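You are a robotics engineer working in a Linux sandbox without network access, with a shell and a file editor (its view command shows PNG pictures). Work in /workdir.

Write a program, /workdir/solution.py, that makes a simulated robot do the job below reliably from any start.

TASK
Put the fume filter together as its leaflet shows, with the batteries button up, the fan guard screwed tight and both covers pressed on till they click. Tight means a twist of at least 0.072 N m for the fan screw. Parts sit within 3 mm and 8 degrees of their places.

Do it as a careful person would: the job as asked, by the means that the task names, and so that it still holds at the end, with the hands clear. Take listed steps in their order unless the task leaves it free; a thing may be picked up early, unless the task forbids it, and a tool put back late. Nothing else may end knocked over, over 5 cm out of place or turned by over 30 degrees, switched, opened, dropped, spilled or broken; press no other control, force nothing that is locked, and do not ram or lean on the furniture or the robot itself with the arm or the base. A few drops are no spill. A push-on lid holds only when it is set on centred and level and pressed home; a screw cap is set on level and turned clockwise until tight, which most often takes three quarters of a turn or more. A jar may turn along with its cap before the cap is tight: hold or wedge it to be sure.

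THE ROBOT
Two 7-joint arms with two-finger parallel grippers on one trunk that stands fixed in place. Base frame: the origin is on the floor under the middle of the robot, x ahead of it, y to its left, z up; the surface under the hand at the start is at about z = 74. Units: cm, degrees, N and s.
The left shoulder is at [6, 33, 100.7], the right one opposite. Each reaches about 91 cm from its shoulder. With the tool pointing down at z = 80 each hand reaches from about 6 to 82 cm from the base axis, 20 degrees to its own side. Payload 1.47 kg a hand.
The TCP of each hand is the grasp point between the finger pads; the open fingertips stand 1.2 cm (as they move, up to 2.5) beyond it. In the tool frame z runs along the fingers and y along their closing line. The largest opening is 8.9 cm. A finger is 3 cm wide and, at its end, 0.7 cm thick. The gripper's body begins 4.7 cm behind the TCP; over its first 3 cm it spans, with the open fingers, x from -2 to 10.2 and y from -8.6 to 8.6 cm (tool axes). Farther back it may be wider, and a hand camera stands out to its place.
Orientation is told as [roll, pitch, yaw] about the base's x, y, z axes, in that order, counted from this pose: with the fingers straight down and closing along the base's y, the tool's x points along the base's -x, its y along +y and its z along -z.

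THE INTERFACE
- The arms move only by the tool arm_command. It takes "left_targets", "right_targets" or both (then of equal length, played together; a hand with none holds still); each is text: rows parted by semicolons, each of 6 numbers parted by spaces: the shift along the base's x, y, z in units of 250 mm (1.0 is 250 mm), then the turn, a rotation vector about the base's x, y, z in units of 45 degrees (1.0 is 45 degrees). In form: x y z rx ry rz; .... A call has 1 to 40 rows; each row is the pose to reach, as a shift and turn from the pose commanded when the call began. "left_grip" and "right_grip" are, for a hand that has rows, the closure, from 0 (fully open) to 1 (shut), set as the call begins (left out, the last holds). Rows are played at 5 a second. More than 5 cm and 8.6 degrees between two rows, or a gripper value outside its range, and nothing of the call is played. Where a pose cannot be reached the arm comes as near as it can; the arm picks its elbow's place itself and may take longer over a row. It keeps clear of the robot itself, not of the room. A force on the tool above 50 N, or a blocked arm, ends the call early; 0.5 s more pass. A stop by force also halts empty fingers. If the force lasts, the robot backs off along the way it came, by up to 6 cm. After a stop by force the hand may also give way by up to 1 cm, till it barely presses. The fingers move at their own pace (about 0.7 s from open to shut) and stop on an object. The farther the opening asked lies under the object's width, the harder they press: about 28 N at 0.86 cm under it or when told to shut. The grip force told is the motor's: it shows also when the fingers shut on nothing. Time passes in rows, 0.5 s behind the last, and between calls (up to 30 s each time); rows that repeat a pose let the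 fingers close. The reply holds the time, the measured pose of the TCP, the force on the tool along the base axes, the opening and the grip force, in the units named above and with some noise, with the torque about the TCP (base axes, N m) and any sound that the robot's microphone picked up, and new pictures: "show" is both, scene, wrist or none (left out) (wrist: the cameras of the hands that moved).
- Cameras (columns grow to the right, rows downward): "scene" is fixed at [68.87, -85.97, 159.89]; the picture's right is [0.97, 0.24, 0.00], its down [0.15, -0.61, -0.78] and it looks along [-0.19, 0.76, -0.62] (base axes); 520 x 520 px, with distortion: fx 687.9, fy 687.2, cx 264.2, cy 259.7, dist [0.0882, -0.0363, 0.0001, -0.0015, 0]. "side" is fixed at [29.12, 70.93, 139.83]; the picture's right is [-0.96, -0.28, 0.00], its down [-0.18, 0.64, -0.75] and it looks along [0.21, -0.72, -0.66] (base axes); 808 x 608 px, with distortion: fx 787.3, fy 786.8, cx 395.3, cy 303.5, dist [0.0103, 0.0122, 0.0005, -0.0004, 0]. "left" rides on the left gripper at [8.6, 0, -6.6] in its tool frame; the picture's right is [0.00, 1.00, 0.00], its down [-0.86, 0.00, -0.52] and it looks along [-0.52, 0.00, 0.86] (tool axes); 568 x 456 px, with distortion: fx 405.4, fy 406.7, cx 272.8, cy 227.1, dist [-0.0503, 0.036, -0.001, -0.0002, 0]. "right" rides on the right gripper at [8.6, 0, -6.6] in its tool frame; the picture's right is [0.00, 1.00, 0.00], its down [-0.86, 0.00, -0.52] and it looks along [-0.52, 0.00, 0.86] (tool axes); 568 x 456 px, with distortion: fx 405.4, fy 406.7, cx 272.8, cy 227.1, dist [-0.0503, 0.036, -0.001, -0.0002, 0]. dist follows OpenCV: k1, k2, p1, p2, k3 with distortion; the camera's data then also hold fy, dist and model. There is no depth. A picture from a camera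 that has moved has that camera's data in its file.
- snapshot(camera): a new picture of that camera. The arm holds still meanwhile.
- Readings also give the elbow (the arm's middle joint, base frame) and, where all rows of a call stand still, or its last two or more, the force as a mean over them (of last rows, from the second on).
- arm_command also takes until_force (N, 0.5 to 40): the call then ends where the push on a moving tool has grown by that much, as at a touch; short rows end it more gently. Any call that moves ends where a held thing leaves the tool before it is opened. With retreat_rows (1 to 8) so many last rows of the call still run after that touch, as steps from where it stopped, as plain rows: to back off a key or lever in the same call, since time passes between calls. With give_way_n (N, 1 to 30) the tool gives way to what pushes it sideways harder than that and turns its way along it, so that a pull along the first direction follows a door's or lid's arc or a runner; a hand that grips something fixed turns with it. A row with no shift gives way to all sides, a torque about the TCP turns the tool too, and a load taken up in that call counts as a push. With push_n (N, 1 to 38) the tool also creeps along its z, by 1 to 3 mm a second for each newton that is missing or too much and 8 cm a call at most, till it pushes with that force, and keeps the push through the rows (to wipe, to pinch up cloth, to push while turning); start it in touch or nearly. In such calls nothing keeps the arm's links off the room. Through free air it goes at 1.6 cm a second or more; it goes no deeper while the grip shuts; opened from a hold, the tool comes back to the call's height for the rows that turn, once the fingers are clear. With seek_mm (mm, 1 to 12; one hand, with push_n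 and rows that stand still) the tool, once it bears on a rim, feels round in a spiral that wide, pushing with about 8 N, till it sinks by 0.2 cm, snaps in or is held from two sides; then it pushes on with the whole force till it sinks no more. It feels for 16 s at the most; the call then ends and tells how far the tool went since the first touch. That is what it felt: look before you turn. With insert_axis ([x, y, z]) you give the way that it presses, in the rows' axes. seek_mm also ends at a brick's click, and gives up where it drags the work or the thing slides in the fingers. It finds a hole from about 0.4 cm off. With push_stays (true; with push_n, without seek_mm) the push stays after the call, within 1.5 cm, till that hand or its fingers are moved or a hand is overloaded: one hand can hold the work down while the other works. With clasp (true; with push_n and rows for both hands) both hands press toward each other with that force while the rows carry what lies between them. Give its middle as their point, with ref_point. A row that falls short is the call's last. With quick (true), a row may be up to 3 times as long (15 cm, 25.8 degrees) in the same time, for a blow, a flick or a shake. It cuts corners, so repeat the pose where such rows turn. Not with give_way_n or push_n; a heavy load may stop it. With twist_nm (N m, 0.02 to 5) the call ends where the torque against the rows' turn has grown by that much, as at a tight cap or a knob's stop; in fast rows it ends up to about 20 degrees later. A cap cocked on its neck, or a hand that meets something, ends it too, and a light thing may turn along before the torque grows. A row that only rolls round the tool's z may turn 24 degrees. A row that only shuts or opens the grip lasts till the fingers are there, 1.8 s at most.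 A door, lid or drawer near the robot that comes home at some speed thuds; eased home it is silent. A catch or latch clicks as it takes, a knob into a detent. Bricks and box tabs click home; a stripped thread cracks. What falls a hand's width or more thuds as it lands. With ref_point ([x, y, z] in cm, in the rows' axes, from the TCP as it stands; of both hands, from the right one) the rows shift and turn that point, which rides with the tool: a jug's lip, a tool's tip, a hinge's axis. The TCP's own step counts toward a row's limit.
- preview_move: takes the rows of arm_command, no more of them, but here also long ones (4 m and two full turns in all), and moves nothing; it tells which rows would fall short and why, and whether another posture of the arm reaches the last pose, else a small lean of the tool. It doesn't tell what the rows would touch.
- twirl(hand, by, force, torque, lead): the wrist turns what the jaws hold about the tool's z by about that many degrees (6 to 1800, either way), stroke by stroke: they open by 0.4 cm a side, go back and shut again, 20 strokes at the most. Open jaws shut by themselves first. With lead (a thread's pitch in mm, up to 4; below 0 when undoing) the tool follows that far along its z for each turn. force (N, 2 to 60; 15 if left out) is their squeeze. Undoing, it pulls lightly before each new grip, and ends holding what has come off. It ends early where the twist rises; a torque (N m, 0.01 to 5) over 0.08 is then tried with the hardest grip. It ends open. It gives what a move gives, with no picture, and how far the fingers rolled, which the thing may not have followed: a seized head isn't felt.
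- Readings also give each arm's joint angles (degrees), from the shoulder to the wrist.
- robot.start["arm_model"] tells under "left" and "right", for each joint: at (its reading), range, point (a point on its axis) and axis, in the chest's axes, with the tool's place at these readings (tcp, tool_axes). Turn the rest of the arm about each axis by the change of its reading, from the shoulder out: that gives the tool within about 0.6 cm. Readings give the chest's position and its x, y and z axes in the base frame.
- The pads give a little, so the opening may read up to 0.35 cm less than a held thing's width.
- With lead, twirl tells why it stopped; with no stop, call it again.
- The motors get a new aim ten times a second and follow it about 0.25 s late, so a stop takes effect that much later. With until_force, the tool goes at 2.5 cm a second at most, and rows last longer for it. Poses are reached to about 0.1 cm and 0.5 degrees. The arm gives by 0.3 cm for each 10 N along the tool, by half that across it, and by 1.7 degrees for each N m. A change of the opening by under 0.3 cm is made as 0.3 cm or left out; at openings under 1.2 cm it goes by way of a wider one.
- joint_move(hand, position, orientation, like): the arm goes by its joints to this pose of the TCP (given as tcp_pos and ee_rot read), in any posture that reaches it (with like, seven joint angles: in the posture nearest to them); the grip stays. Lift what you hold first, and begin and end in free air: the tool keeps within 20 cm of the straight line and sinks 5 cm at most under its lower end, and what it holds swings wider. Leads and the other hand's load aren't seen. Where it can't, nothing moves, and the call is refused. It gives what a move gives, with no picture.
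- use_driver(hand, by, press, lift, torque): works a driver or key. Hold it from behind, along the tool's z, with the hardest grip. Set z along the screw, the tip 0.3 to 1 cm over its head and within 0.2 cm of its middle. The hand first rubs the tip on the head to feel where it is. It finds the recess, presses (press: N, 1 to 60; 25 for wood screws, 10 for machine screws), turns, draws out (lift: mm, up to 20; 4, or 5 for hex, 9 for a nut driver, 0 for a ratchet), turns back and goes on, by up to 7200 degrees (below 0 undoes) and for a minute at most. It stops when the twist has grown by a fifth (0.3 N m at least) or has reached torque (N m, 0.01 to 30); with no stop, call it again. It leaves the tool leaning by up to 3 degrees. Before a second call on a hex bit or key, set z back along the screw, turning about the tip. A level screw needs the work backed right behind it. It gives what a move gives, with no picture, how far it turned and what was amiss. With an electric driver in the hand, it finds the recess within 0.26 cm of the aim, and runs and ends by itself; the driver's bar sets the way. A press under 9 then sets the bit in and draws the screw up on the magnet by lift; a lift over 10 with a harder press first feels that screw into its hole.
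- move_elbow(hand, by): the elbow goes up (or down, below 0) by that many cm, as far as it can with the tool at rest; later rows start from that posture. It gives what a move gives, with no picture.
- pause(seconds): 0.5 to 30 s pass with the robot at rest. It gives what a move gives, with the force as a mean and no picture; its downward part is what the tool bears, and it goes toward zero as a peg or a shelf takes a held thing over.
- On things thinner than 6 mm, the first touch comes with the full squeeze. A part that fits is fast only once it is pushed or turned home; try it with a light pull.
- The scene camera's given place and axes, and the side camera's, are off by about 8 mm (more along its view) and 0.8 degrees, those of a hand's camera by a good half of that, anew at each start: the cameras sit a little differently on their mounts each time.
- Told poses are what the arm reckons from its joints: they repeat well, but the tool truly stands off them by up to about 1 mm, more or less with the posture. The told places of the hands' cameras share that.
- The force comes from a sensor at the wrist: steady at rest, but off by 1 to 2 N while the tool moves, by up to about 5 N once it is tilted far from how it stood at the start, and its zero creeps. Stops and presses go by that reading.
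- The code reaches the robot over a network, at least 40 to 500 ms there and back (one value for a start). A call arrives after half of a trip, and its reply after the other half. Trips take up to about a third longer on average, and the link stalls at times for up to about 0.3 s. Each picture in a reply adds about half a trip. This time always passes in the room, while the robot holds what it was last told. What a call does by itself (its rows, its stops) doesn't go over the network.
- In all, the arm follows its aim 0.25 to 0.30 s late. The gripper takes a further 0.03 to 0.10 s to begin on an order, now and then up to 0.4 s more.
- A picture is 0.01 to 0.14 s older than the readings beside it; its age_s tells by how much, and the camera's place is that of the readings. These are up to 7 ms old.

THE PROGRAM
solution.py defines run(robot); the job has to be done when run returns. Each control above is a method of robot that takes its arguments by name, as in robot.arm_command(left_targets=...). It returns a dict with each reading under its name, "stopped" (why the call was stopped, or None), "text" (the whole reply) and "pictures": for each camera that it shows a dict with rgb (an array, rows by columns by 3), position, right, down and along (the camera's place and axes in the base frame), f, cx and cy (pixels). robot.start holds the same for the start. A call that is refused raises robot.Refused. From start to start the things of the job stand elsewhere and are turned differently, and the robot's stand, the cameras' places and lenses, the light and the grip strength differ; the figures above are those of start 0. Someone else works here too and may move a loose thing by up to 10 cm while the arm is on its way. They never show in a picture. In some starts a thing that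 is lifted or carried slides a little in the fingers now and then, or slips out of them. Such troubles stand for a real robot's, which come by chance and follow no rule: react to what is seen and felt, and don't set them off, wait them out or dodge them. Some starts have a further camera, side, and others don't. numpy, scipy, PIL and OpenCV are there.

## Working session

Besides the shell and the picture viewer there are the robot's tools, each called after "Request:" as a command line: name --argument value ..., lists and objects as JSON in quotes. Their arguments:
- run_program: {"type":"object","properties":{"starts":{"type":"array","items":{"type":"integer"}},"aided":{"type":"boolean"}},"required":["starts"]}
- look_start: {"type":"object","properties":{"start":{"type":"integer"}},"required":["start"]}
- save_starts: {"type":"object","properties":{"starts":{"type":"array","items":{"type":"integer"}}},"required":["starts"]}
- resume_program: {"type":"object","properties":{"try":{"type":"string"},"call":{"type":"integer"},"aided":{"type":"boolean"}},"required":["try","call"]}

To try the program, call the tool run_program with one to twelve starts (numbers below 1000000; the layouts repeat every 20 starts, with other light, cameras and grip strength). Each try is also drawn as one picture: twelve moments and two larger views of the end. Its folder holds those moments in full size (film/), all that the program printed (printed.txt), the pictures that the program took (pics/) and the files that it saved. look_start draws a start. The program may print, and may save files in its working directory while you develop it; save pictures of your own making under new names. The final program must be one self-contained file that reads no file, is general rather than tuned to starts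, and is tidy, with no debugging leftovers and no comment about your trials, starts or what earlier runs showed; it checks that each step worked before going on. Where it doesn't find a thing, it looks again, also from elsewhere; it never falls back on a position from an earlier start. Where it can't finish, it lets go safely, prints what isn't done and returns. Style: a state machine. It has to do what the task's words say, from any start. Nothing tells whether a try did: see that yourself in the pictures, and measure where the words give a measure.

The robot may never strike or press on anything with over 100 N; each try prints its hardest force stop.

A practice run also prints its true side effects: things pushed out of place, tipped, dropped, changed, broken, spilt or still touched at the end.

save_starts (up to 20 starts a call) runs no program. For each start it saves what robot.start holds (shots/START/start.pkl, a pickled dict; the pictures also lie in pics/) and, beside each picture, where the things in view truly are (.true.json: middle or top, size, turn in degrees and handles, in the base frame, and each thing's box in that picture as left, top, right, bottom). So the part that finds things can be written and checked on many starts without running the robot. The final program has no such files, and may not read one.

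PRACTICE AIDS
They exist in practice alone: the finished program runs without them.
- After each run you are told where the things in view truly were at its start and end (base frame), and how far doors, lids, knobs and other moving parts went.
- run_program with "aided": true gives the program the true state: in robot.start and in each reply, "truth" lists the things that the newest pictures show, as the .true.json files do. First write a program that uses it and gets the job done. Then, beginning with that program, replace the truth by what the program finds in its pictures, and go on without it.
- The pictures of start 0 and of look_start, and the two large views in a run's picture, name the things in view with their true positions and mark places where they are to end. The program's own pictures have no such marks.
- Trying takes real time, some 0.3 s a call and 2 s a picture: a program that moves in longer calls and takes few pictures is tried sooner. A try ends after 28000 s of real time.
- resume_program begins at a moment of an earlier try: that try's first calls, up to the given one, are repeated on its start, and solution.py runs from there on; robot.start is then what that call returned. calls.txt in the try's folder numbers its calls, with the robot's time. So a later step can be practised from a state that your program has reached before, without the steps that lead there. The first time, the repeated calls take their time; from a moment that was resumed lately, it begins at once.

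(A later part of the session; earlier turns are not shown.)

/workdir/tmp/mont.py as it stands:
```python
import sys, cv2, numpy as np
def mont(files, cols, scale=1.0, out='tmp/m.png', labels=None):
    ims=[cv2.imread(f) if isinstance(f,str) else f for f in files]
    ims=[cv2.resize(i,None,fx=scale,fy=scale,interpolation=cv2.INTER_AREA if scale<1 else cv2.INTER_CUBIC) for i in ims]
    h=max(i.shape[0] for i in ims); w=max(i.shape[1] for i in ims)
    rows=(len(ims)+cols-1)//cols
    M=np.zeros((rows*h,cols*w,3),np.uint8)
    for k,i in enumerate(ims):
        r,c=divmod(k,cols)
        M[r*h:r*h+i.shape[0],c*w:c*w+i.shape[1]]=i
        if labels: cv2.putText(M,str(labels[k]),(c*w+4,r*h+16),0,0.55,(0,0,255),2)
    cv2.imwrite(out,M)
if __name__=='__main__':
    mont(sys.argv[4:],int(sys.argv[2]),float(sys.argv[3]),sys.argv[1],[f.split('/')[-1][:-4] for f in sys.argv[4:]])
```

View /workdir/tmp/m.png

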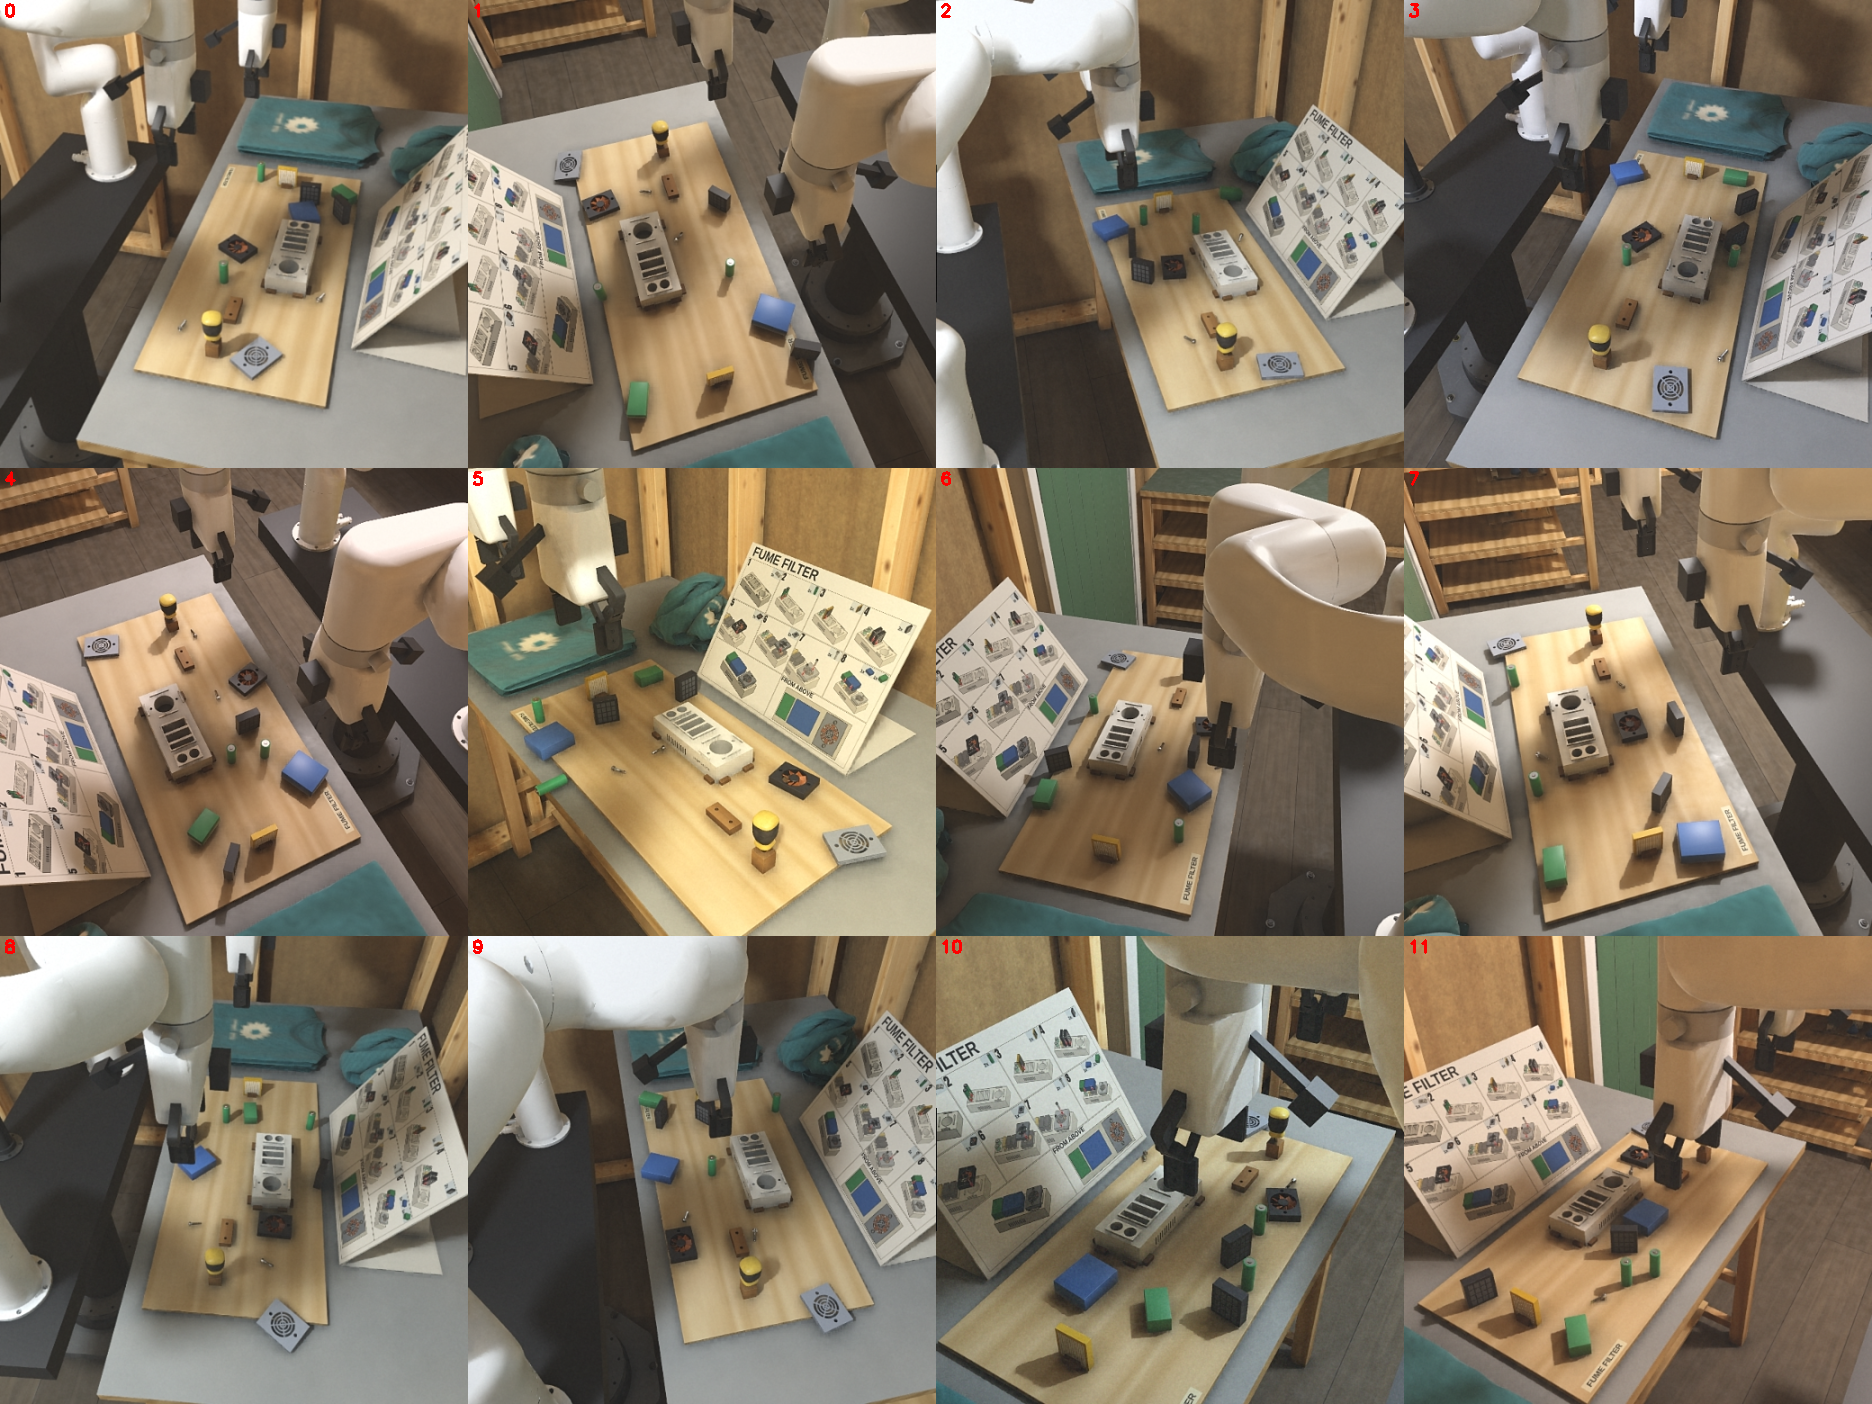

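```bash
cd /workdir; python3 - <<'E'
import sys; sys.path.insert(0,'tmp')
from mont import mont
mont([f'shots/{i}/pics/000_scene.png' for i in range(12,20)],4,0.9,'tmp/m.png',list(range(12,20)))
import json,glob,pickle
short={'blue cartridge cover':'blue','carbon cartridge':'carb','fan guard':'guard','fan screw':'screw','filter fan':'fan','fume filter housing':'H','fume filter parts board':'B','green battery':'bat','green battery cover':'gcov','stubby screwdriver':'drv','yellow dust filter':'yel'}
for i in range(20):
    T={}
    for f in glob.glob(f'shots/{i}/pics/*.true.json'):
        for t in json.load(open(f))['things']:
            T[(t['name'],tuple(t['centre']))]=t
    d=pickle.load(open(f'shots/{i}/start.pkl','rb'))
    print('---',i, d['left_tcp_pos'],d['right_tcp_pos'],d['chest position'],list(d['pictures']), d['pictures']['left']['f'],d['pictures']['left']['rgb'].shape)
    s=''
    for k in sorted(T):
        t=T[k]
        if t['name'] in short: s+=f" {short[t['name']]}({t['centre'][0]},{t['centre'][1]},{t['centre'][2]} y{t['yaw']:.0f}"+(f" T{t['tilt']}" if t['tilt'] and short[t['name']] not in('screw',) or (short[t['name']]=='screw' and t['tilt']!=83) else '')+")"
        elif 'shirt' not in t['name']: s+=' ['+t['name']+']'
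    print(s)
E
```

```text
--- 0 [43.56, 30.87, 102.47] [38.66, -6.11, 109.06] [-0.02, 0.0, 100.69] ['scene', 'right', 'left', 'side'] 405.4 (456, 568, 3)
 blue(56.4,22.2,76.1 y-67) carb(56.8,28.6,77.5 y92) carb(64.4,24.1,77.5 y36) guard(54.6,-18.8,75.3 y-33) screw(39.8,-14.3,75.2 y149) screw(63.5,-1.5,75.2 y-1) fan(44.7,8.3,75.6 y59) H(56.5,7.5,76.9 y-90) B(51.0,7.5,75.9 y-90) bat(44.0,34.9,77.5 y62) bat(44.2,-1.2,77.5 y-69) gcov(64.3,31.6,76.1 y49) drv(47.0,-18.6,79.7 y95 T83) yel(50.5,34.0,77.5 y-90)
--- 1 [41.62, 20.16, 106.35] [43.58, -15.58, 103.08] [0.02, 0.0, 100.7] ['scene', 'right', 'left', 'side'] 405.4 (456, 568, 3)
 blue(42.3,20.7,76.1 y142) carb(39.6,29.0,77.5 y-118) carb(44.2,-6.3,77.5 y-141) guard(73.3,-26.6,75.2 y-17 T12) screw(54.6,-1.3,75.2 y-73) screw(58.6,-14.5,75.2 y-97) fan(68.5,-13.7,75.6 y99) H(61.5,2.5,76.9 y-90) B(56.0,2.5,75.9 y-90) bat(47.2,9.7,77.5 y-119) bat(72.3,7.1,77.5 y41) gcov(69.9,28.2,76.1 y-19) drv(52.0,-23.6,79.7 y95 T83) yel(55.5,29.0,77.5 y-90)
--- 2 [40.44, 22.48, 107.18] [38.31, -8.09, 109.35] [0.01, -0.0, 100.7] ['scene', 'right', 'left', 'side'] 405.4 (456, 568, 3)
 blue(41.1,23.6,76.1 y-162) carb(43.9,3.7,77.5 y53) carb(44.1,14.2,77.5 y-13) guard(61.2,-27.2,75.3 y77) screw(47.9,-16.2,75.2 y-171) screw(69.3,12.0,75.2 y-58) fan(51.1,5.5,75.6 y169) H(61.5,2.5,76.9 y-90) B(56.0,2.5,75.9 y-90) bat(49.4,24.7,77.5 y-163) bat(60.3,17.8,77.5 y18) gcov(74.0,30.6,75.8 y81 T12) drv(52.0,-23.7,79.7 y95 T83) yel(55.5,29.0,77.5 y-90)
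--- 3 [40.69, 22.03, 104.5] [42.66, -18.01, 108.04] [0.01, 0.0, 100.71] ['scene', 'right', 'left', 'side'] 405.4 (456, 568, 3)
 blue(35.2,19.2,76.1 y-143) carb(63.9,4.2,77.5 y143) carb(64.3,15.4,77.5 y136) guard(59.1,-30.4,75.3 y14) screw(57.6,9.6,75.2 y39) screw(66.1,-21.8,75.2 y0) fan(44.8,0.3,75.6 y147) H(56.5,-2.5,76.9 y-90) B(51.0,-2.5,75.9 y-90) bat(44.0,-7.0,77.5 y-85) bat(64.3,-1.0,77.5 y-99) gcov(60.5,25.0,76.1 y-90) drv(47.0,-28.6,79.7 y95 T83) yel(50.5,24.0,77.5 y-90)
--- 4 [44.18, 30.03, 104.3] [45.56, -8.07, 101.44] [-0.0, -0.01, 100.71] ['scene', 'right', 'left', 'side'] 405.4 (456, 568, 3)
 blue(42.9,26.2,76.1 y-64) carb(48.0,12.3,77.5 y-90) carb(62.1,35.4,77.5 y-41) guard(68.2,-20.1,75.3 y-108) screw(48.4,-15.1,75.2 y-21) screw(50.4,2.6,75.2 y-30) fan(42.9,1.9,75.6 y-71) H(61.5,7.5,76.9 y-90) B(56.0,7.5,75.9 y-90) bat(47.7,19.2,77.5 y31) bat(53.9,17.4,77.5 y15) gcov(63.9,27.5,76.1 y121) drv(52.0,-18.6,79.7 y95 T83) yel(55.5,34.0,77.5 y-90)
--- 5 [42.41, 30.47, 105.74] [38.68, -6.03, 109.62] [-0.0, -0.01, 100.71] ['scene', 'right', 'left', 'side'] 405.4 (456, 568, 3)
 blue(40.8,20.3,76.1 y-174) carb(52.6,20.6,77.5 y71) carb(69.3,17.6,77.5 y94) guard(64.6,-29.6,75.3 y-114) screw(46.6,6.3,75.2 y-126) screw(54.8,6.5,75.2 y-121) fan(67.6,-14.6,75.6 y-168) H(61.5,2.5,76.9 y-90) B(56.0,2.5,75.9 y-90) bat(36.1,10.5,74.9 y-90 T90) bat(42.7,28.6,77.5 y99) gcov(66.9,27.7,76.1 y-94) drv(52.0,-23.6,79.7 y95 T83) yel(55.5,29.0,77.5 y-90)
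--- 6 [37.29, 27.41, 108.07] [38.5, -7.48, 108.18] [-0.01, 0.01, 100.69] ['scene', 'right', 'left', 'side'] 405.4 (456, 568, 3)
 blue(44.7,12.8,76.1 y-38) carb(45.7,4.0,77.5 y179) carb(71.7,12.4,77.5 y123) guard(71.9,-25.3,75.3 y-103) screw(39.9,4.7,75.1 y127 T90) screw(53.1,2.2,75.2 y-164) fan(43.8,-6.1,75.6 y-76) H(61.5,2.5,76.9 y-90) B(56.0,2.5,75.9 y-90) bat(44.4,22.9,77.5 y-177) bat(70.9,-5.1,77.5 y-30) gcov(71.1,20.0,76.1 y-174) drv(52.0,-23.6,79.7 y95 T83) yel(55.5,29.0,77.5 y-90)
--- 7 [38.0, 9.56, 106.66] [39.46, -24.24, 104.6] [-0.01, -0.01, 100.7] ['scene', 'right', 'left', 'side'] 405.4 (456, 568, 3)
 blue(42.4,20.5,76.1 y168) carb(38.3,-4.0,77.5 y-175) carb(45.7,11.1,77.5 y-43) guard(66.7,-38.0,75.3 y-78) screw(45.4,-18.5,75.2 y-138) screw(63.6,-4.0,75.2 y72) fan(46.5,-6.5,75.6 y1) H(56.5,-7.5,76.9 y-90) B(51.0,-7.5,75.9 y-90) bat(65.5,3.4,77.5 y36) bat(66.3,-24.9,77.5 y17) gcov(64.8,18.2,76.1 y-5) drv(47.0,-33.6,79.7 y95 T83) yel(50.5,19.0,77.5 y-90)
--- 8 [42.89, 17.38, 107.41] [38.75, -25.44, 110.79] [-0.01, -0.01, 100.7] ['scene', 'right', 'left', 'side'] 405.4 (456, 568, 3)
 blue(34.6,-1.7,76.1 y45) carb(32.3,6.6,77.5 y-3) carb(62.1,-3.5,77.5 y162) guard(54.6,-36.4,75.2 y54 T10) screw(36.5,-17.3,75.2 y81) screw(51.5,-24.8,75.2 y46) fan(52.6,-16.5,75.6 y88) H(51.5,-2.5,76.9 y-90) [fume filter leaflet] B(46.0,-2.5,75.9 y-90) bat(39.8,13.4,77.5 y3) bat(60.2,13.0,77.5 y-71) gcov(45.5,15.7,76.1 y6) drv(42.0,-28.7,79.7 y95 T83) yel(45.5,24.0,77.5 y-90)
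--- 9 [38.49, 25.68, 107.37] [38.91, -4.52, 105.52] [-0.02, -0.0, 100.68] ['scene', 'right', 'left', 'side'] 405.4 (456, 568, 3)
 blue(31.2,12.7,76.1 y150) carb(33.8,28.6,77.5 y153) carb(43.9,27.1,77.5 y38) guard(54.0,-24.7,75.3 y-168) screw(34.3,-0.6,75.2 y130) screw(46.5,-7.9,75.2 y-39) fan(32.2,-7.2,75.6 y0) H(51.5,7.5,76.9 y-90) [fume filter leaflet] B(46.0,7.5,75.9 y-90) bat(41.9,9.8,77.5 y-111) bat(61.6,27.0,77.5 y136) gcov(32.3,36.2,76.1 y55) drv(42.0,-18.7,79.7 y95 T83) yel(45.5,34.0,77.5 y-90)
--- 10 [37.39, 11.68, 106.75] [39.26, -24.44, 106.13] [-0.01, 0.01, 100.7] ['scene', 'right', 'left', 'side'] 405.4 (456, 568, 3)
 blue(56.7,8.8,76.1 y-96) carb(37.5,3.2,77.5 y-99) carb(41.3,-6.6,77.5 y160) guard(55.1,-40.4,75.3 y-16) screw(41.1,-27.0,75.2 y148) screw(66.5,-21.1,75.2 y52) fan(39.9,-21.0,75.6 y28) H(56.5,-7.5,76.9 y-90) B(51.0,-7.5,75.9 y-90) bat(37.5,-2.6,77.5 y-9) bat(40.8,-13.7,77.5 y9) gcov(45.6,8.0,76.1 y-142) drv(47.0,-33.6,79.7 y95 T83) yel(50.5,19.0,77.5 y-90)
--- 11 [39.19, 24.56, 106.65] [43.46, -15.84, 103.52] [-0.0, -0.01, 100.68] ['scene', 'right', 'left', 'side'] 405.4 (456, 568, 3)
 blue(56.9,5.4,76.1 y85) carb(56.1,13.9,77.5 y121) carb(69.2,34.9,77.5 y156) guard(73.9,-24.4,75.3 y164) screw(53.4,25.6,75.2 y126) screw(68.3,-7.2,75.2 y3) fan(69.3,-12.1,75.6 y91) H(66.5,7.5,76.9 y-90) B(61.0,7.5,75.9 y-90) bat(48.6,16.1,77.5 y-5) bat(51.5,20.3,77.5 y160) gcov(51.4,33.3,76.1 y45) drv(57.0,-18.6,79.7 y95 T83) yel(60.5,34.0,77.5 y-90)
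--- 12 [42.33, 18.69, 106.16] [41.78, -19.82, 103.62] [-0.01, 0.01, 100.7] ['scene', 'right', 'left', 'side'] 405.4 (456, 568, 3)
 blue(30.1,-2.0,76.1 y-124) carb(38.3,-8.8,77.5 y-176) carb(41.7,15.4,77.5 y21) guard(60.5,-32.2,75.3 y172) screw(31.5,-8.3,75.2 y-179) screw(63.1,-11.4,74.8 y-12 T59) fan(59.7,-17.3,75.6 y-105) H(51.5,-2.5,76.9 y-90) [fume filter leaflet] B(46.0,-2.5,75.9 y-90) bat(31.0,8.1,77.5 y109) bat(45.9,11.2,77.5 y175) gcov(56.0,19.6,76.1 y30) drv(42.0,-28.7,79.7 y95 T83) yel(45.5,24.0,77.5 y-90)
--- 13 [40.58, 22.19, 109.55] [37.74, -10.13, 109.18] [-0.01, 0.01, 100.71] ['scene', 'right', 'left', 'side'] 405.4 (456, 568, 3)
 blue(35.6,13.2,76.1 y24) carb(35.0,26.4,77.5 y-19) carb(70.7,33.7,76.6 y-87) guard(63.0,-21.3,75.3 y77) screw(65.7,-12.2,75.2 y-37) screw(66.5,7.9,75.2 y-160) fan(41.5,-2.4,75.6 y124) H(56.5,7.5,76.9 y-90) B(51.0,7.5,75.9 y-90) bat(48.2,15.4,77.5 y160) bat(51.7,-6.4,77.5 y-9) gcov(43.8,23.1,76.1 y69) drv(47.0,-18.6,79.7 y95 T83) yel(50.5,34.0,77.5 y-90)
--- 14 [35.25, 17.08, 109.53] [45.28, -9.65, 104.23] [-0.0, 0.0, 100.71] ['scene', 'right', 'left', 'side'] 405.4 (456, 568, 3)
 blue(40.1,29.0,76.1 y103) carb(48.9,19.0,77.5 y-180) carb(54.2,1.4,77.5 y29) guard(68.2,-21.4,75.3 y23) screw(48.9,-12.3,75.2 y-116) screw(60.8,-3.9,75.2 y7) fan(42.7,-2.8,75.6 y-51) H(61.5,7.5,76.9 y-90) B(56.0,7.5,75.9 y-90) bat(70.2,-3.4,77.5 y26) bat(74.7,3.9,76.4 y-135 T46) gcov(73.5,32.9,75.9 y-75 T14) drv(52.0,-18.6,79.7 y95 T83) yel(55.5,34.0,77.5 y-90)
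--- 15 [36.56, 14.22, 108.11] [43.22, -16.45, 104.28] [0.01, -0.01, 100.72] ['scene', 'right', 'left', 'side'] 405.4 (456, 568, 3)
 blue(44.0,4.7,76.1 y-157) carb(42.4,12.0,77.5 y-101) carb(47.3,-6.6,77.5 y118) guard(59.6,-27.9,75.3 y-118) screw(69.0,4.9,75.2 y1) screw(73.8,7.6,74.7 y0 T64) fan(52.2,11.5,75.6 y179) H(61.5,2.5,76.9 y-90) B(56.0,2.5,75.9 y-90) bat(51.6,-0.7,77.5 y114) bat(60.3,14.2,77.5 y-177) gcov(42.4,19.1,76.1 y-133) drv(52.0,-23.6,79.7 y95 T83) yel(55.5,29.0,77.5 y-90)
--- 16 [41.99, 19.43, 106.49] [43.19, -16.49, 105.39] [0.0, -0.0, 100.7] ['scene', 'right', 'left', 'side'] 405.4 (456, 568, 3)
 blue(31.1,-10.9,76.1 y54) carb(30.1,13.2,77.5 y-1) carb(54.2,-7.5,77.5 y129) guard(57.7,-31.8,75.2 y28 T11) screw(30.8,-4.2,75.2 y-89) screw(39.5,15.5,75.2 y-178) fan(52.0,-18.2,75.6 y-26) H(46.5,-2.5,76.9 y-90) [fume filter leaflet] B(41.0,-2.5,75.9 y-90) bat(54.9,14.8,77.5 y153) bat(60.0,2.4,76.3 y19 T49) gcov(59.3,26.2,75.6 y7 T19) drv(37.0,-28.7,79.7 y95 T83) yel(40.5,24.0,77.5 y-90)
--- 17 [40.36, 30.52, 105.76] [45.14, -10.35, 104.33] [-0.01, 0.01, 100.7] ['scene', 'right', 'left', 'side'] 405.4 (456, 568, 3)
 blue(36.6,14.9,76.1 y46) carb(30.4,-0.9,77.5 y47) carb(32.6,-7.2,77.5 y16) guard(55.3,-31.7,75.1 y96 T12) screw(37.3,5.8,75.2 y-70) screw(60.2,-3.9,75.2 y5) fan(41.4,-3.8,75.6 y-113) H(51.5,2.5,76.9 y-90) [fume filter leaflet] B(46.0,2.5,75.9 y-90) bat(31.0,25.1,77.5 y-122) bat(49.3,15.0,77.5 y-31) gcov(60.8,25.6,76.1 y-169) drv(42.0,-23.7,79.7 y95 T83) yel(45.5,29.0,77.5 y-90)
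--- 18 [33.01, 62.58, 102.0] [43.37, -16.15, 106.56] [0.01, -0.01, 100.71] ['scene', 'right', 'left', 'side'] 405.4 (456, 568, 3)
 blue(48.0,19.2,76.1 y-95) carb(44.2,-3.0,77.5 y-11) carb(76.0,28.0,74.8 y160 T90) guard(70.2,-27.7,75.3 y117) screw(45.0,-17.7,75.2 y101) screw(45.2,8.7,75.2 y111) fan(50.0,-7.7,75.6 y13) H(61.5,2.5,76.9 y-90) B(56.0,2.5,75.9 y-90) bat(54.9,10.8,77.5 y-140) bat(66.9,29.1,77.5 y73) gcov(51.3,6.1,76.1 y-83) drv(52.0,-23.6,79.7 y95 T83) yel(55.5,29.0,77.5 y-90)
--- 19 [40.47, 22.52, 104.18] [42.98, -17.27, 101.83] [-0.01, 0.0, 100.7] ['scene', 'right', 'left', 'side'] 405.4 (456, 568, 3)
 blue(52.1,3.1,76.1 y-179) carb(41.3,12.5,77.5 y-94) carb(69.9,21.6,77.5 y-174) guard(66.3,-31.3,75.2 y162 T10) screw(39.9,4.8,75.2 y166 T82) screw(70.6,2.3,75.2 y-117) fan(42.5,-4.9,75.6 y74) H(61.5,2.5,76.9 y-90) B(56.0,2.5,75.9 y-90) bat(46.1,3.5,77.5 y91) bat(69.8,11.1,77.5 y-19) gcov(74.3,28.6,75.7 y39 T11) drv(52.0,-23.6,79.7 y95 T83) yel(55.5,29.0,77.5 y-90)
```

View /workdir/tmp/m.png

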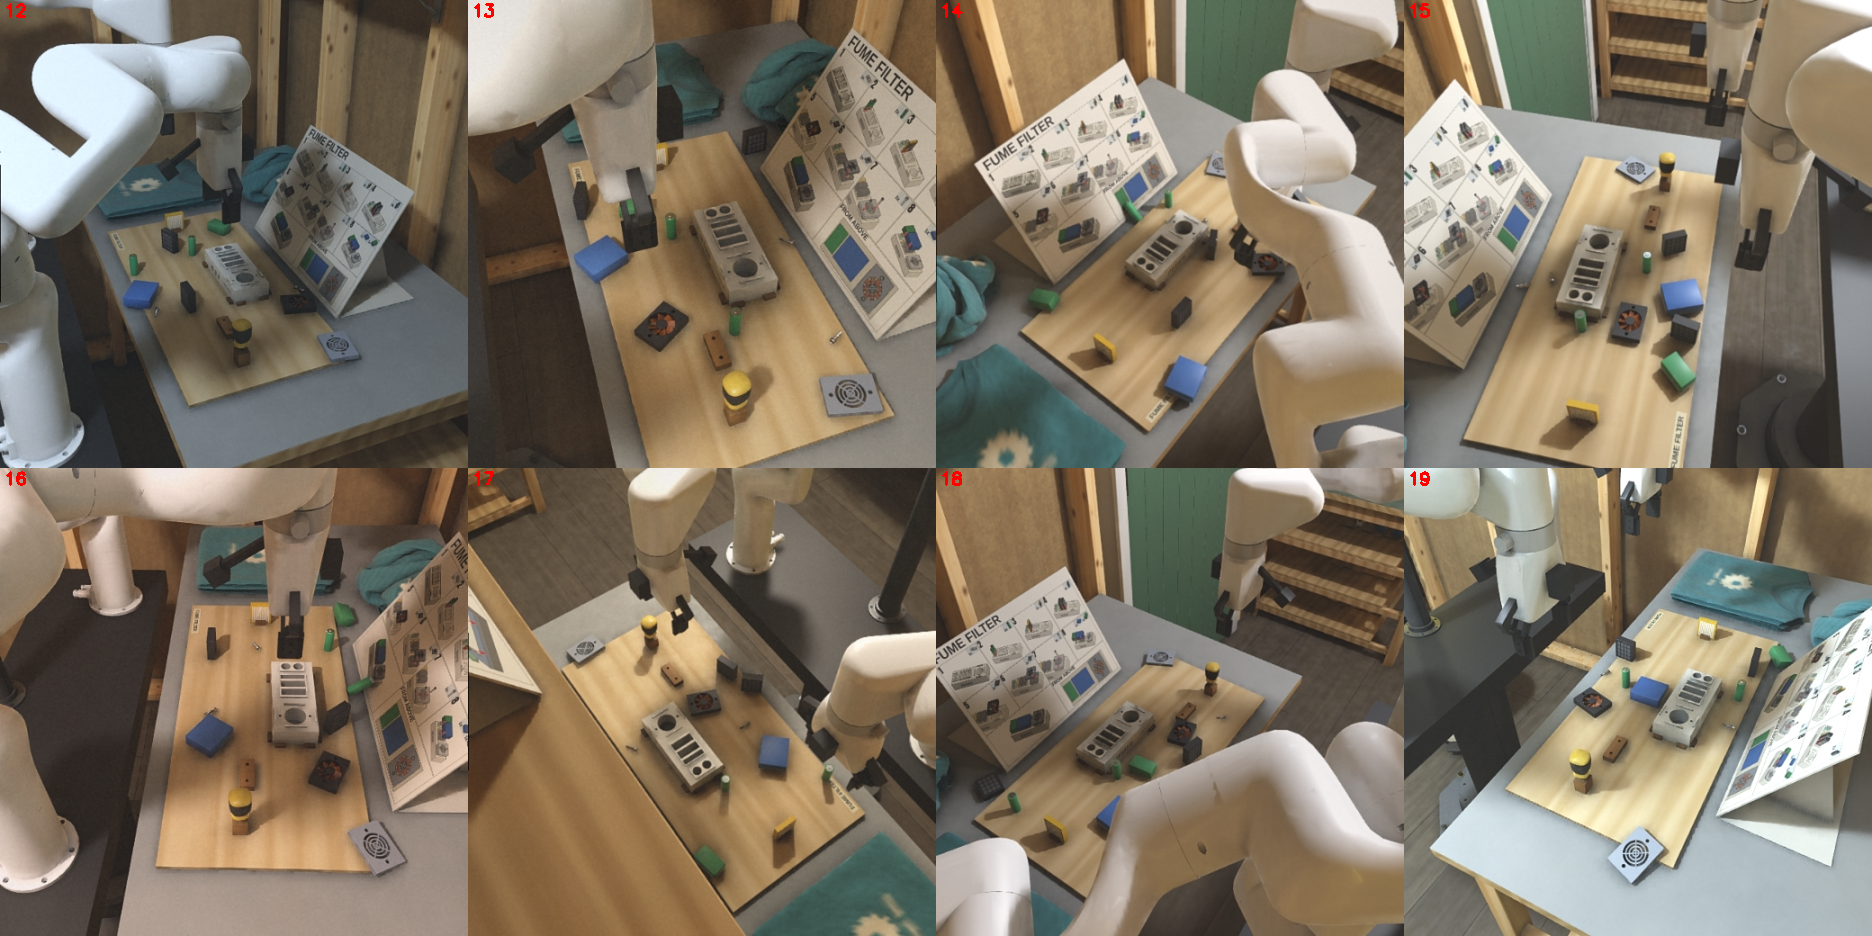

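```bash
cd /workdir; grep -h -o '{[^{]*leaflet[^}]*}' shots/*/pics/*.true.json | head; python3 - <<'E'
import json,glob
for i in (8,9,12,16,17):
    for f in glob.glob(f'shots/{i}/pics/*.true.json'):
        d=json.load(open(f))
        for t in d['things']:
            if 'leaflet' in t['name']: print(i,f,t)
        if set(d)-{'time_s','things'}: print(d.keys())
E
python3 - <<'E'
import pickle,numpy as np
for i in range(20):
    d=pickle.load(open(f'/workdir/shots/{i}/start.pkl','rb'))
    print(i,d['left_joint angles'],d['right_joint angles'],d['left_ee_rot'],d['right_ee_rot'],d['pictures']['scene']['position'],d['pictures']['scene']['f'],d['pictures']['left']['f'],d['pictures']['right']['f'],d['arm_model']['left']['point'][0])
E
```

```text
{"name": "fume filter leaflet", "centre": [75.0, -2.5, 87.3], "size": [42.0, 19.3, 26.5], "yaw": -90.0, "tilt": 0, "foot_top_z": [74.0, 100.5], "box": [-24, 284, 270, 465]}
{"name": "fume filter leaflet", "centre": [75.0, -2.5, 87.3], "size": [42.0, 19.3, 26.5], "yaw": -90.0, "tilt": 0, "foot_top_z": [74.0, 100.5], "box": [236, 302, 569, 465]}
{"name": "fume filter leaflet", "centre": [75.0, -2.5, 87.3], "size": [42.0, 19.3, 26.5], "yaw": -90.0, "tilt": 0, "foot_top_z": [74.0, 100.5], "box": [283, 137, 462, 356]}
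{"name": "fume filter leaflet", "centre": [75.0, -2.5, 87.3], "size": [42.0, 19.3, 26.5], "yaw": -90.0, "tilt": 0, "foot_top_z": [74.0, 100.5], "box": [519, 148, 755, 540]}
{"name": "fume filter leaflet", "centre": [70.6, -3.7, 87.3], "size": [42.0, 19.3, 26.5], "yaw": -88.0, "tilt": 0, "foot_top_z": [74.0, 100.5], "box": [-24, 257, 261, 465]}
{"name": "fume filter leaflet", "centre": [70.6, -3.7, 87.3], "size": [42.0, 19.3, 26.5], "yaw": -88.0, "tilt": 0, "foot_top_z": [74.0, 100.5], "box": [185, 244, 569, 465]}
{"name": "fume filter leaflet", "centre": [70.6, -3.7, 87.3], "size": [42.0, 19.3, 26.5], "yaw": -88.0, "tilt": 0, "foot_top_z": [74.0, 100.5], "box": [392, 70, 530, 385]}
{"name": "fume filter leaflet", "centre": [70.6, -3.7, 87.3], "size": [42.0, 19.3, 26.5], "yaw": -88.0, "tilt": 0, "foot_top_z": [74.0, 100.5], "box": [375, 39, 652, 236]}
{"name": "fume filter leaflet", "centre": [76.2, 1.9, 87.3], "size": [42.0, 19.3, 26.5], "yaw": -88.0, "tilt": 0, "foot_top_z": [74.0, 100.5], "box": [-24, 300, 223, 465]}
{"name": "fume filter leaflet", "centre": [76.2, 1.9, 87.3], "size": [42.0, 19.3, 26.5], "yaw": -88.0, "tilt": 0, "foot_top_z": [74.0, 100.5], "box": [187, 277, 569, 465]}
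8 shots/8/pics/000_side.true.json {'name': 'fume filter leaflet', 'centre': [75.0, -2.5, 87.3], 'size': [42.0, 19.3, 26.5], 'yaw': -90.0, 'tilt': 0, 'foot_top_z': [74.0, 100.5], 'box': [249, -8, 601, 196]}
8 shots/8/pics/000_scene.true.json {'name': 'fume filter leaflet', 'centre': [75.0, -2.5, 87.3], 'size': [42.0, 19.3, 26.5], 'yaw': -90.0, 'tilt': 0, 'foot_top_z': [74.0, 100.5], 'box': [366, 99, 531, 378]}
8 shots/8/pics/000_right.true.json {'name': 'fume filter leaflet', 'centre': [75.0, -2.5, 87.3], 'size': [42.0, 19.3, 26.5], 'yaw': -90.0, 'tilt': 0, 'foot_top_z': [74.0, 100.5], 'box': [283, 289, 569, 465]}
8 shots/8/pics/000_left.true.json {'name': 'fume filter leaflet', 'centre': [75.0, -2.5, 87.3], 'size': [42.0, 19.3, 26.5], 'yaw': -90.0, 'tilt': 0, 'foot_top_z': [74.0, 100.5], 'box': [-24, 274, 282, 465]}
9 shots/9/pics/000_side.true.json {'name': 'fume filter leaflet', 'centre': [76.4, 2.4, 87.3], 'size': [42.0, 19.3, 26.5], 'yaw': -89.0, 'tilt': 0, 'foot_top_z': [74.0, 100.5], 'box': [-21, 245, 254, 617]}
9 shots/9/pics/000_scene.true.json {'name': 'fume filter leaflet', 'centre': [76.4, 2.4, 87.3], 'size': [42.0, 19.3, 26.5], 'yaw': -89.0, 'tilt': 0, 'foot_top_z': [74.0, 100.5], 'box': [368, 81, 531, 369]}
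9 shots/9/pics/000_right.true.json {'name': 'fume filter leaflet', 'centre': [76.4, 2.4, 87.3], 'size': [42.0, 19.3, 26.5], 'yaw': -89.0, 'tilt': 0, 'foot_top_z': [74.0, 100.5], 'box': [138, 315, 459, 465]}
9 shots/9/pics/000_left.true.json {'name': 'fume filter leaflet', 'centre': [76.4, 2.4, 87.3], 'size': [42.0, 19.3, 26.5], 'yaw': -89.0, 'tilt': 0, 'foot_top_z': [74.0, 100.5], 'box': [-24, 305, 259, 465]}
12 shots/12/pics/000_side.true.json {'name': 'fume filter leaflet', 'centre': [75.0, -2.5, 87.3], 'size': [42.0, 19.3, 26.5], 'yaw': -90.0, 'tilt': 0, 'foot_top_z': [74.0, 100.5], 'box': [519, 148, 755, 540]}
12 shots/12/pics/000_scene.true.json {'name': 'fume filter leaflet', 'centre': [75.0, -2.5, 87.3], 'size': [42.0, 19.3, 26.5], 'yaw': -90.0, 'tilt': 0, 'foot_top_z': [74.0, 100.5], 'box': [283, 137, 462, 356]}
12 shots/12/pics/000_right.true.json {'name': 'fume filter leaflet', 'centre': [75.0, -2.5, 87.3], 'size': [42.0, 19.3, 26.5], 'yaw': -90.0, 'tilt': 0, 'foot_top_z': [74.0, 100.5], 'box': [236, 302, 569, 465]}
12 shots/12/pics/000_left.true.json {'name': 'fume filter leaflet', 'centre': [75.0, -2.5, 87.3], 'size': [42.0, 19.3, 26.5], 'yaw': -90.0, 'tilt': 0, 'foot_top_z': [74.0, 100.5], 'box': [-24, 284, 270, 465]}
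16 shots/16/pics/000_side.true.json {'name': 'fume filter leaflet', 'centre': [70.6, -3.7, 87.3], 'size': [42.0, 19.3, 26.5], 'yaw': -88.0, 'tilt': 0, 'foot_top_z': [74.0, 100.5], 'box': [375, 39, 652, 236]}
16 shots/16/pics/000_scene.true.json {'name': 'fume filter leaflet', 'centre': [70.6, -3.7, 87.3], 'size': [42.0, 19.3, 26.5], 'yaw': -88.0, 'tilt': 0, 'foot_top_z': [74.0, 100.5], 'box': [392, 70, 530, 385]}
16 shots/16/pics/000_right.true.json {'name': 'fume filter leaflet', 'centre': [70.6, -3.7, 87.3], 'size': [42.0, 19.3, 26.5], 'yaw': -88.0, 'tilt': 0, 'foot_top_z': [74.0, 100.5], 'box': [185, 244, 569, 465]}
16 shots/16/pics/000_left.true.json {'name': 'fume filter leaflet', 'centre': [70.6, -3.7, 87.3], 'size': [42.0, 19.3, 26.5], 'yaw': -88.0, 'tilt': 0, 'foot_top_z': [74.0, 100.5], 'box': [-24, 257, 261, 465]}
17 shots/17/pics/000_side.true.json {'name': 'fume filter leaflet', 'centre': [76.2, 1.9, 87.3], 'size': [42.0, 19.3, 26.5], 'yaw': -88.0, 'tilt': 0, 'foot_top_z': [74.0, 100.5], 'box': [134, -10, 408, 192]}
17 shots/17/pics/000_scene.true.json {'name': 'fume filter leaflet', 'centre': [76.2, 1.9, 87.3], 'size': [42.0, 19.3, 26.5], 'yaw': -88.0, 'tilt': 0, 'foot_top_z': [74.0, 100.5]}
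17 shots/17/pics/000_right.true.json {'name': 'fume filter leaflet', 'centre': [76.2, 1.9, 87.3], 'size': [42.0, 19.3, 26.5], 'yaw': -88.0, 'tilt': 0, 'foot_top_z': [74.0, 100.5], 'box': [187, 277, 569, 465]}
17 shots/17/pics/000_left.true.json {'name': 'fume filter leaflet', 'centre': [76.2, 1.9, 87.3], 'size': [42.0, 19.3, 26.5], 'yaw': -88.0, 'tilt': 0, 'foot_top_z': [74.0, 100.5], 'box': [-24, 300, 223, 465]}
0 [51.4, -27.0, -40.0, 126.6, -17.6, 75.4, -160.7] [35.8, -10.7, 3.2, 108.1, 0.6, 82.6, -141.2] [0.0, 0.0, 0.0] [0.0, 0.0, 0.1] [ 68.87 -85.97 159.89] 687.9 405.4 405.4 [6.0, 33.0, 0.0]
1 [38.0, -20.3, -15.1, 120.7, -5.3, 79.0, -155.3] [83.1, -21.0, -50.2, 119.1, -16.5, 75.3, -141.0] [0.0, -0.1, -0.1] [0.0, 0.0, 0.1] [ 63.24  49.36 164.08] 548.1 405.4 405.4 [6.0, 33.0, 0.0]
2 [83.5, -39.7, -46.9, 120.6, -27.9, 89.1, -135.4] [43.6, -13.6, -5.1, 110.3, -1.2, 83.2, -141.3] [0.0, 0.0, 0.0] [0.0, 0.0, 0.0] [ 21.16 -96.04 158.36] 687.9 405.4 405.4 [6.0, 33.0, 0.0]
3 [37.2, -23.4, -16.2, 126.0, -6.6, 76.7, -156.2] [83.1, -26.7, -47.8, 114.1, -19.6, 84.9, -139.7] [0.0, 0.0, 0.1] [0.0, -0.1, 0.0] [ 65.36 -65.42 146.34] 521.8 405.4 405.4 [6.0, 33.0, 0.0]
4 [51.7, -25.1, -38.9, 122.8, -15.8, 77.7, -161.0] [28.0, -1.9, 4.1, 111.3, 0.2, 70.6, -148.0] [0.0, 0.0, 0.0] [0.0, 0.0, 0.1] [ 70.28  56.15 161.18] 547.6 405.4 405.4 [6.0, 33.0, 0.0]
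5 [65.8, -36.1, -46.1, 122.6, -25.2, 84.8, -151.7] [34.7, -10.5, 4.2, 106.9, 0.8, 83.5, -141.2] [0.0, 0.0, 0.1] [0.0, 0.0, 0.1] [  9.9  -65.57 141.42] 656.3 405.4 405.4 [6.0, 33.0, 0.0]
6 [80.2, -51.5, -42.5, 124.4, -32.2, 97.2, -134.0] [40.6, -12.8, -2.1, 111.6, -0.4, 81.1, -141.5] [0.0, 0.0, 0.1] [0.1, -0.1, 0.0] [ 33.15  69.48 149.17] 534.3 405.4 405.4 [6.0, 33.0, 0.0]
7 [48.5, -16.3, -10.5, 117.1, -3.0, 79.0, -141.0] [63.6, -34.7, -37.2, 128.0, -20.4, 81.5, -145.2] [0.0, 0.0, 0.1] [0.0, 0.0, 0.0] [ 61.99  57.61 148.66] 572.2 405.4 405.4 [6.0, 33.0, 0.0]
8 [39.2, -15.7, -13.9, 115.0, -3.8, 80.3, -153.6] [75.3, -41.4, -40.2, 118.2, -25.5, 94.7, -139.4] [0.0, 0.0, 0.0] [0.2, -0.5, -0.2] [ 48.51 -68.39 153.75] 507.6 405.4 405.4 [6.0, 33.0, 0.0]
9 [40.2, -30.7, -20.5, 125.7, -10.4, 83.5, -156.6] [36.8, -8.7, 3.7, 111.8, 0.6, 76.8, -139.7] [0.1, 0.0, -0.1] [0.0, 0.0, 0.0] [ 26.88 -58.65 151.69] 525.0 405.4 405.4 [6.0, 33.0, 0.0]
10 [50.7, -19.8, -13.7, 119.7, -4.6, 79.8, -141.3] [63.5, -35.4, -36.4, 126.0, -20.2, 83.8, -145.6] [0.1, 0.2, 0.2] [0.2, -0.2, 0.3] [ 16.22  52.81 138.98] 683.5 405.4 405.4 [6.0, 33.0, 0.0]
11 [35.4, -27.7, -16.3, 125.5, -7.8, 81.5, -158.2] [83.0, -21.7, -49.9, 118.8, -16.9, 76.2, -140.7] [0.3, 0.1, -0.2] [0.0, 0.0, 0.1] [ 15.56  71.46 140.49] 593.9 405.4 405.4 [6.0, 33.0, 0.0]
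12 [38.8, -17.9, -14.7, 118.9, -4.5, 78.4, -154.3] [80.3, -31.2, -47.9, 123.5, -23.0, 79.4, -138.8] [0.0, 0.0, 0.1] [0.0, 0.1, 0.1] [   7.48 -110.96  152.28] 687.9 405.4 405.4 [6.0, 33.0, 0.0]
13 [84.9, -38.6, -46.4, 116.1, -26.8, 92.4, -135.7] [47.4, -17.1, -9.8, 113.7, -2.8, 83.1, -141.6] [-0.1, 0.0, 0.0] [0.2, 0.0, 0.0] [ 31.95 -53.72 150.08] 662.7 405.4 405.4 [6.0, 33.0, 0.0]
14 [69.3, -33.3, -28.9, 121.6, -15.4, 88.3, -135.0] [26.4, -4.4, 4.2, 109.5, 0.3, 74.9, -149.6] [0.0, 0.0, 0.0] [0.0, -0.1, 0.1] [  8.9   70.71 181.15] 687.9 405.4 405.4 [6.0, 33.0, 0.0]
15 [61.3, -26.0, -23.1, 120.9, -10.0, 83.1, -138.5] [82.7, -23.2, -49.4, 118.3, -17.7, 77.9, -140.5] [-0.2, -0.2, 0.0] [0.1, 0.1, 0.1] [ 42.81  54.77 152.71] 546.5 405.4 405.4 [6.0, 33.0, 0.0]
16 [38.4, -19.0, -14.8, 119.4, -4.9, 79.1, -154.8] [85.0, -24.5, -50.4, 116.7, -18.9, 80.0, -139.4] [0.0, 0.0, 0.0] [0.0, 0.0, 0.1] [ 38.09 -74.18 149.16] 589.2 405.4 405.4 [6.0, 33.0, 0.0]
17 [78.1, -50.1, -48.5, 124.4, -35.2, 93.2, -140.2] [30.1, -5.3, -0.1, 110.3, 0.0, 75.0, -149.9] [0.0, 0.0, 0.0] [0.0, 0.0, 0.0] [ 80.76  52.8  193.39] 687.9 405.4 405.4 [6.0, 33.0, 0.0]
18 [-55.9, -15.1, 7.5, 123.7, 2.0, 71.2, 130.7] [85.2, -23.4, -50.1, 114.3, -18.0, 81.5, -139.8] [0.0, 0.0, 0.0] [0.0, -0.1, 0.1] [  6.38  63.59 169.88] 593.9 405.4 405.4 [6.0, 33.0, 0.0]
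19 [37.0, -24.2, -16.5, 127.1, -6.9, 76.3, -156.4] [82.3, -24.9, -50.4, 123.0, -19.7, 74.4, -139.8] [0.0, 0.0, 0.1] [0.0, 0.0, 0.0] [ 82.49 -64.14 144.89] 511.2 405.4 405.4 [6.0, 33.0, 0.0]
```

Request:
look_start --start 16

```text
time: 0.0
left_tcp_pos: [41.99, 19.43, 106.49]
left_ee_rot: [0.0, 0.0, 0.0]
left_force: [0.4, 0.1, 0.1]
left_wrist_torque: [-0.02, 0.06, 0.01]
left_grip_width: 8.88
left_finger_force: 0.1
left_joint angles: [38.4, -19.0, -14.8, 119.4, -4.9, 79.1, -154.8]
left_elbow: [3.09, 37.0, 130.1]
right_tcp_pos: [43.19, -16.49, 105.39]
right_ee_rot: [0.0, 0.0, 0.1]
right_force: [0.0, 0.0, -0.1]
right_wrist_torque: [0.0, 0.0, 0.0]
right_grip_width: 8.88
right_finger_force: 0.0
right_joint angles: [85.0, -24.5, -50.4, 116.7, -18.9, 80.0, -139.4]
right_elbow: [9.3, -42.4, 128.8]
chest position: [0.0, -0.0, 100.7]
chest axes: [[1.0, 0.0004, 0.0], [-0.0004, 1.0, 0.0], [0.0, 0.0, 1.0]]
pictures: runs/002_start16/pics/000_scene.png, runs/002_start16/pics/000_right.png, runs/002_start16/pics/000_left.png, runs/002_start16/pics/000_side.png
```

```bash
cd /workdir; cat > tmp/base.py <<'E'
import numpy as np, cv2, math, pickle
from scipy.spatial.transform import Rotation as Rot
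R0 = np.diag([-1.0, 1.0, -1.0])
def rot(rpy): return Rot.from_euler('xyz', rpy, degrees=True).as_matrix() @ R0
def rpy_of(R): return Rot.from_matrix(R @ R0.T).as_euler('xyz', degrees=True)
class Bot:
    def __init__(s, robot):
        s.r = robot; s.last = robot.start; s.n = 0
    def pose(s, h):
        return np.array(s.last[h+'_tcp_pos'], float), rot(s.last[h+'_ee_rot'])
    def call(s, name, **kw):
        s.last = getattr(s.r, name)(**kw); return s.last
    def go(s, h, p, R=None, step=4.0, deg=8.0, grip=None, hold=0, **kw):
        p0, R_0 = s.pose(h)
        R = R_0 if R is None else R
        d = np.array(p, float) - p0; rv = Rot.from_matrix(R @ R_0.T).as_rotvec(degrees=True)
        n = max(1, int(math.ceil(max(np.linalg.norm(d)/step, np.linalg.norm(rv)/deg))))
        fr = [k/n for k in range(1, n+1)] + [1.0]*hold
        rows = '; '.join(' '.join('%.5f' % v for v in np.r_[d*f/25, rv*f/45]) for f in fr)
        a = {h+'_targets': rows}
        if grip is not None: a[h+'_grip'] = grip
        return s.call('arm_command', **a, **kw)
    def snap(s, cam):
        r = s.r.snapshot(camera=cam)
        return r['pictures'][cam]
    def look_from(s, h, target, dist, R):
        along = R @ np.array([-0.5158, 0, 0.8567])
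        cam = np.array(target, float) - dist*along
        return cam - R @ np.array([8.6, 0, -6.6])
E
cat tmp/base.py > solution.py; cat >> solution.py <<'E'
def run(robot):
    b = Bot(robot)
    b.go('left', [35, 40, 108])
    R = rot([0, -31, 0])
    for (x, z) in ((72.5, 96), (69, 89), (65.5, 82)):
        for y in (10, -3.7, -17):
            p = b.look_from('right', [x, y, z-1], 17, R)
            r = b.go('right', p, R, show='wrist', hold=1)
            print(p, r['text'])
    b.go('right', [40, -3, 100], rot([0, 0, 0]))
    r = robot.snapshot(camera='right')
    print(r.keys(), r['text'])
E
```

```text
(no output)
```

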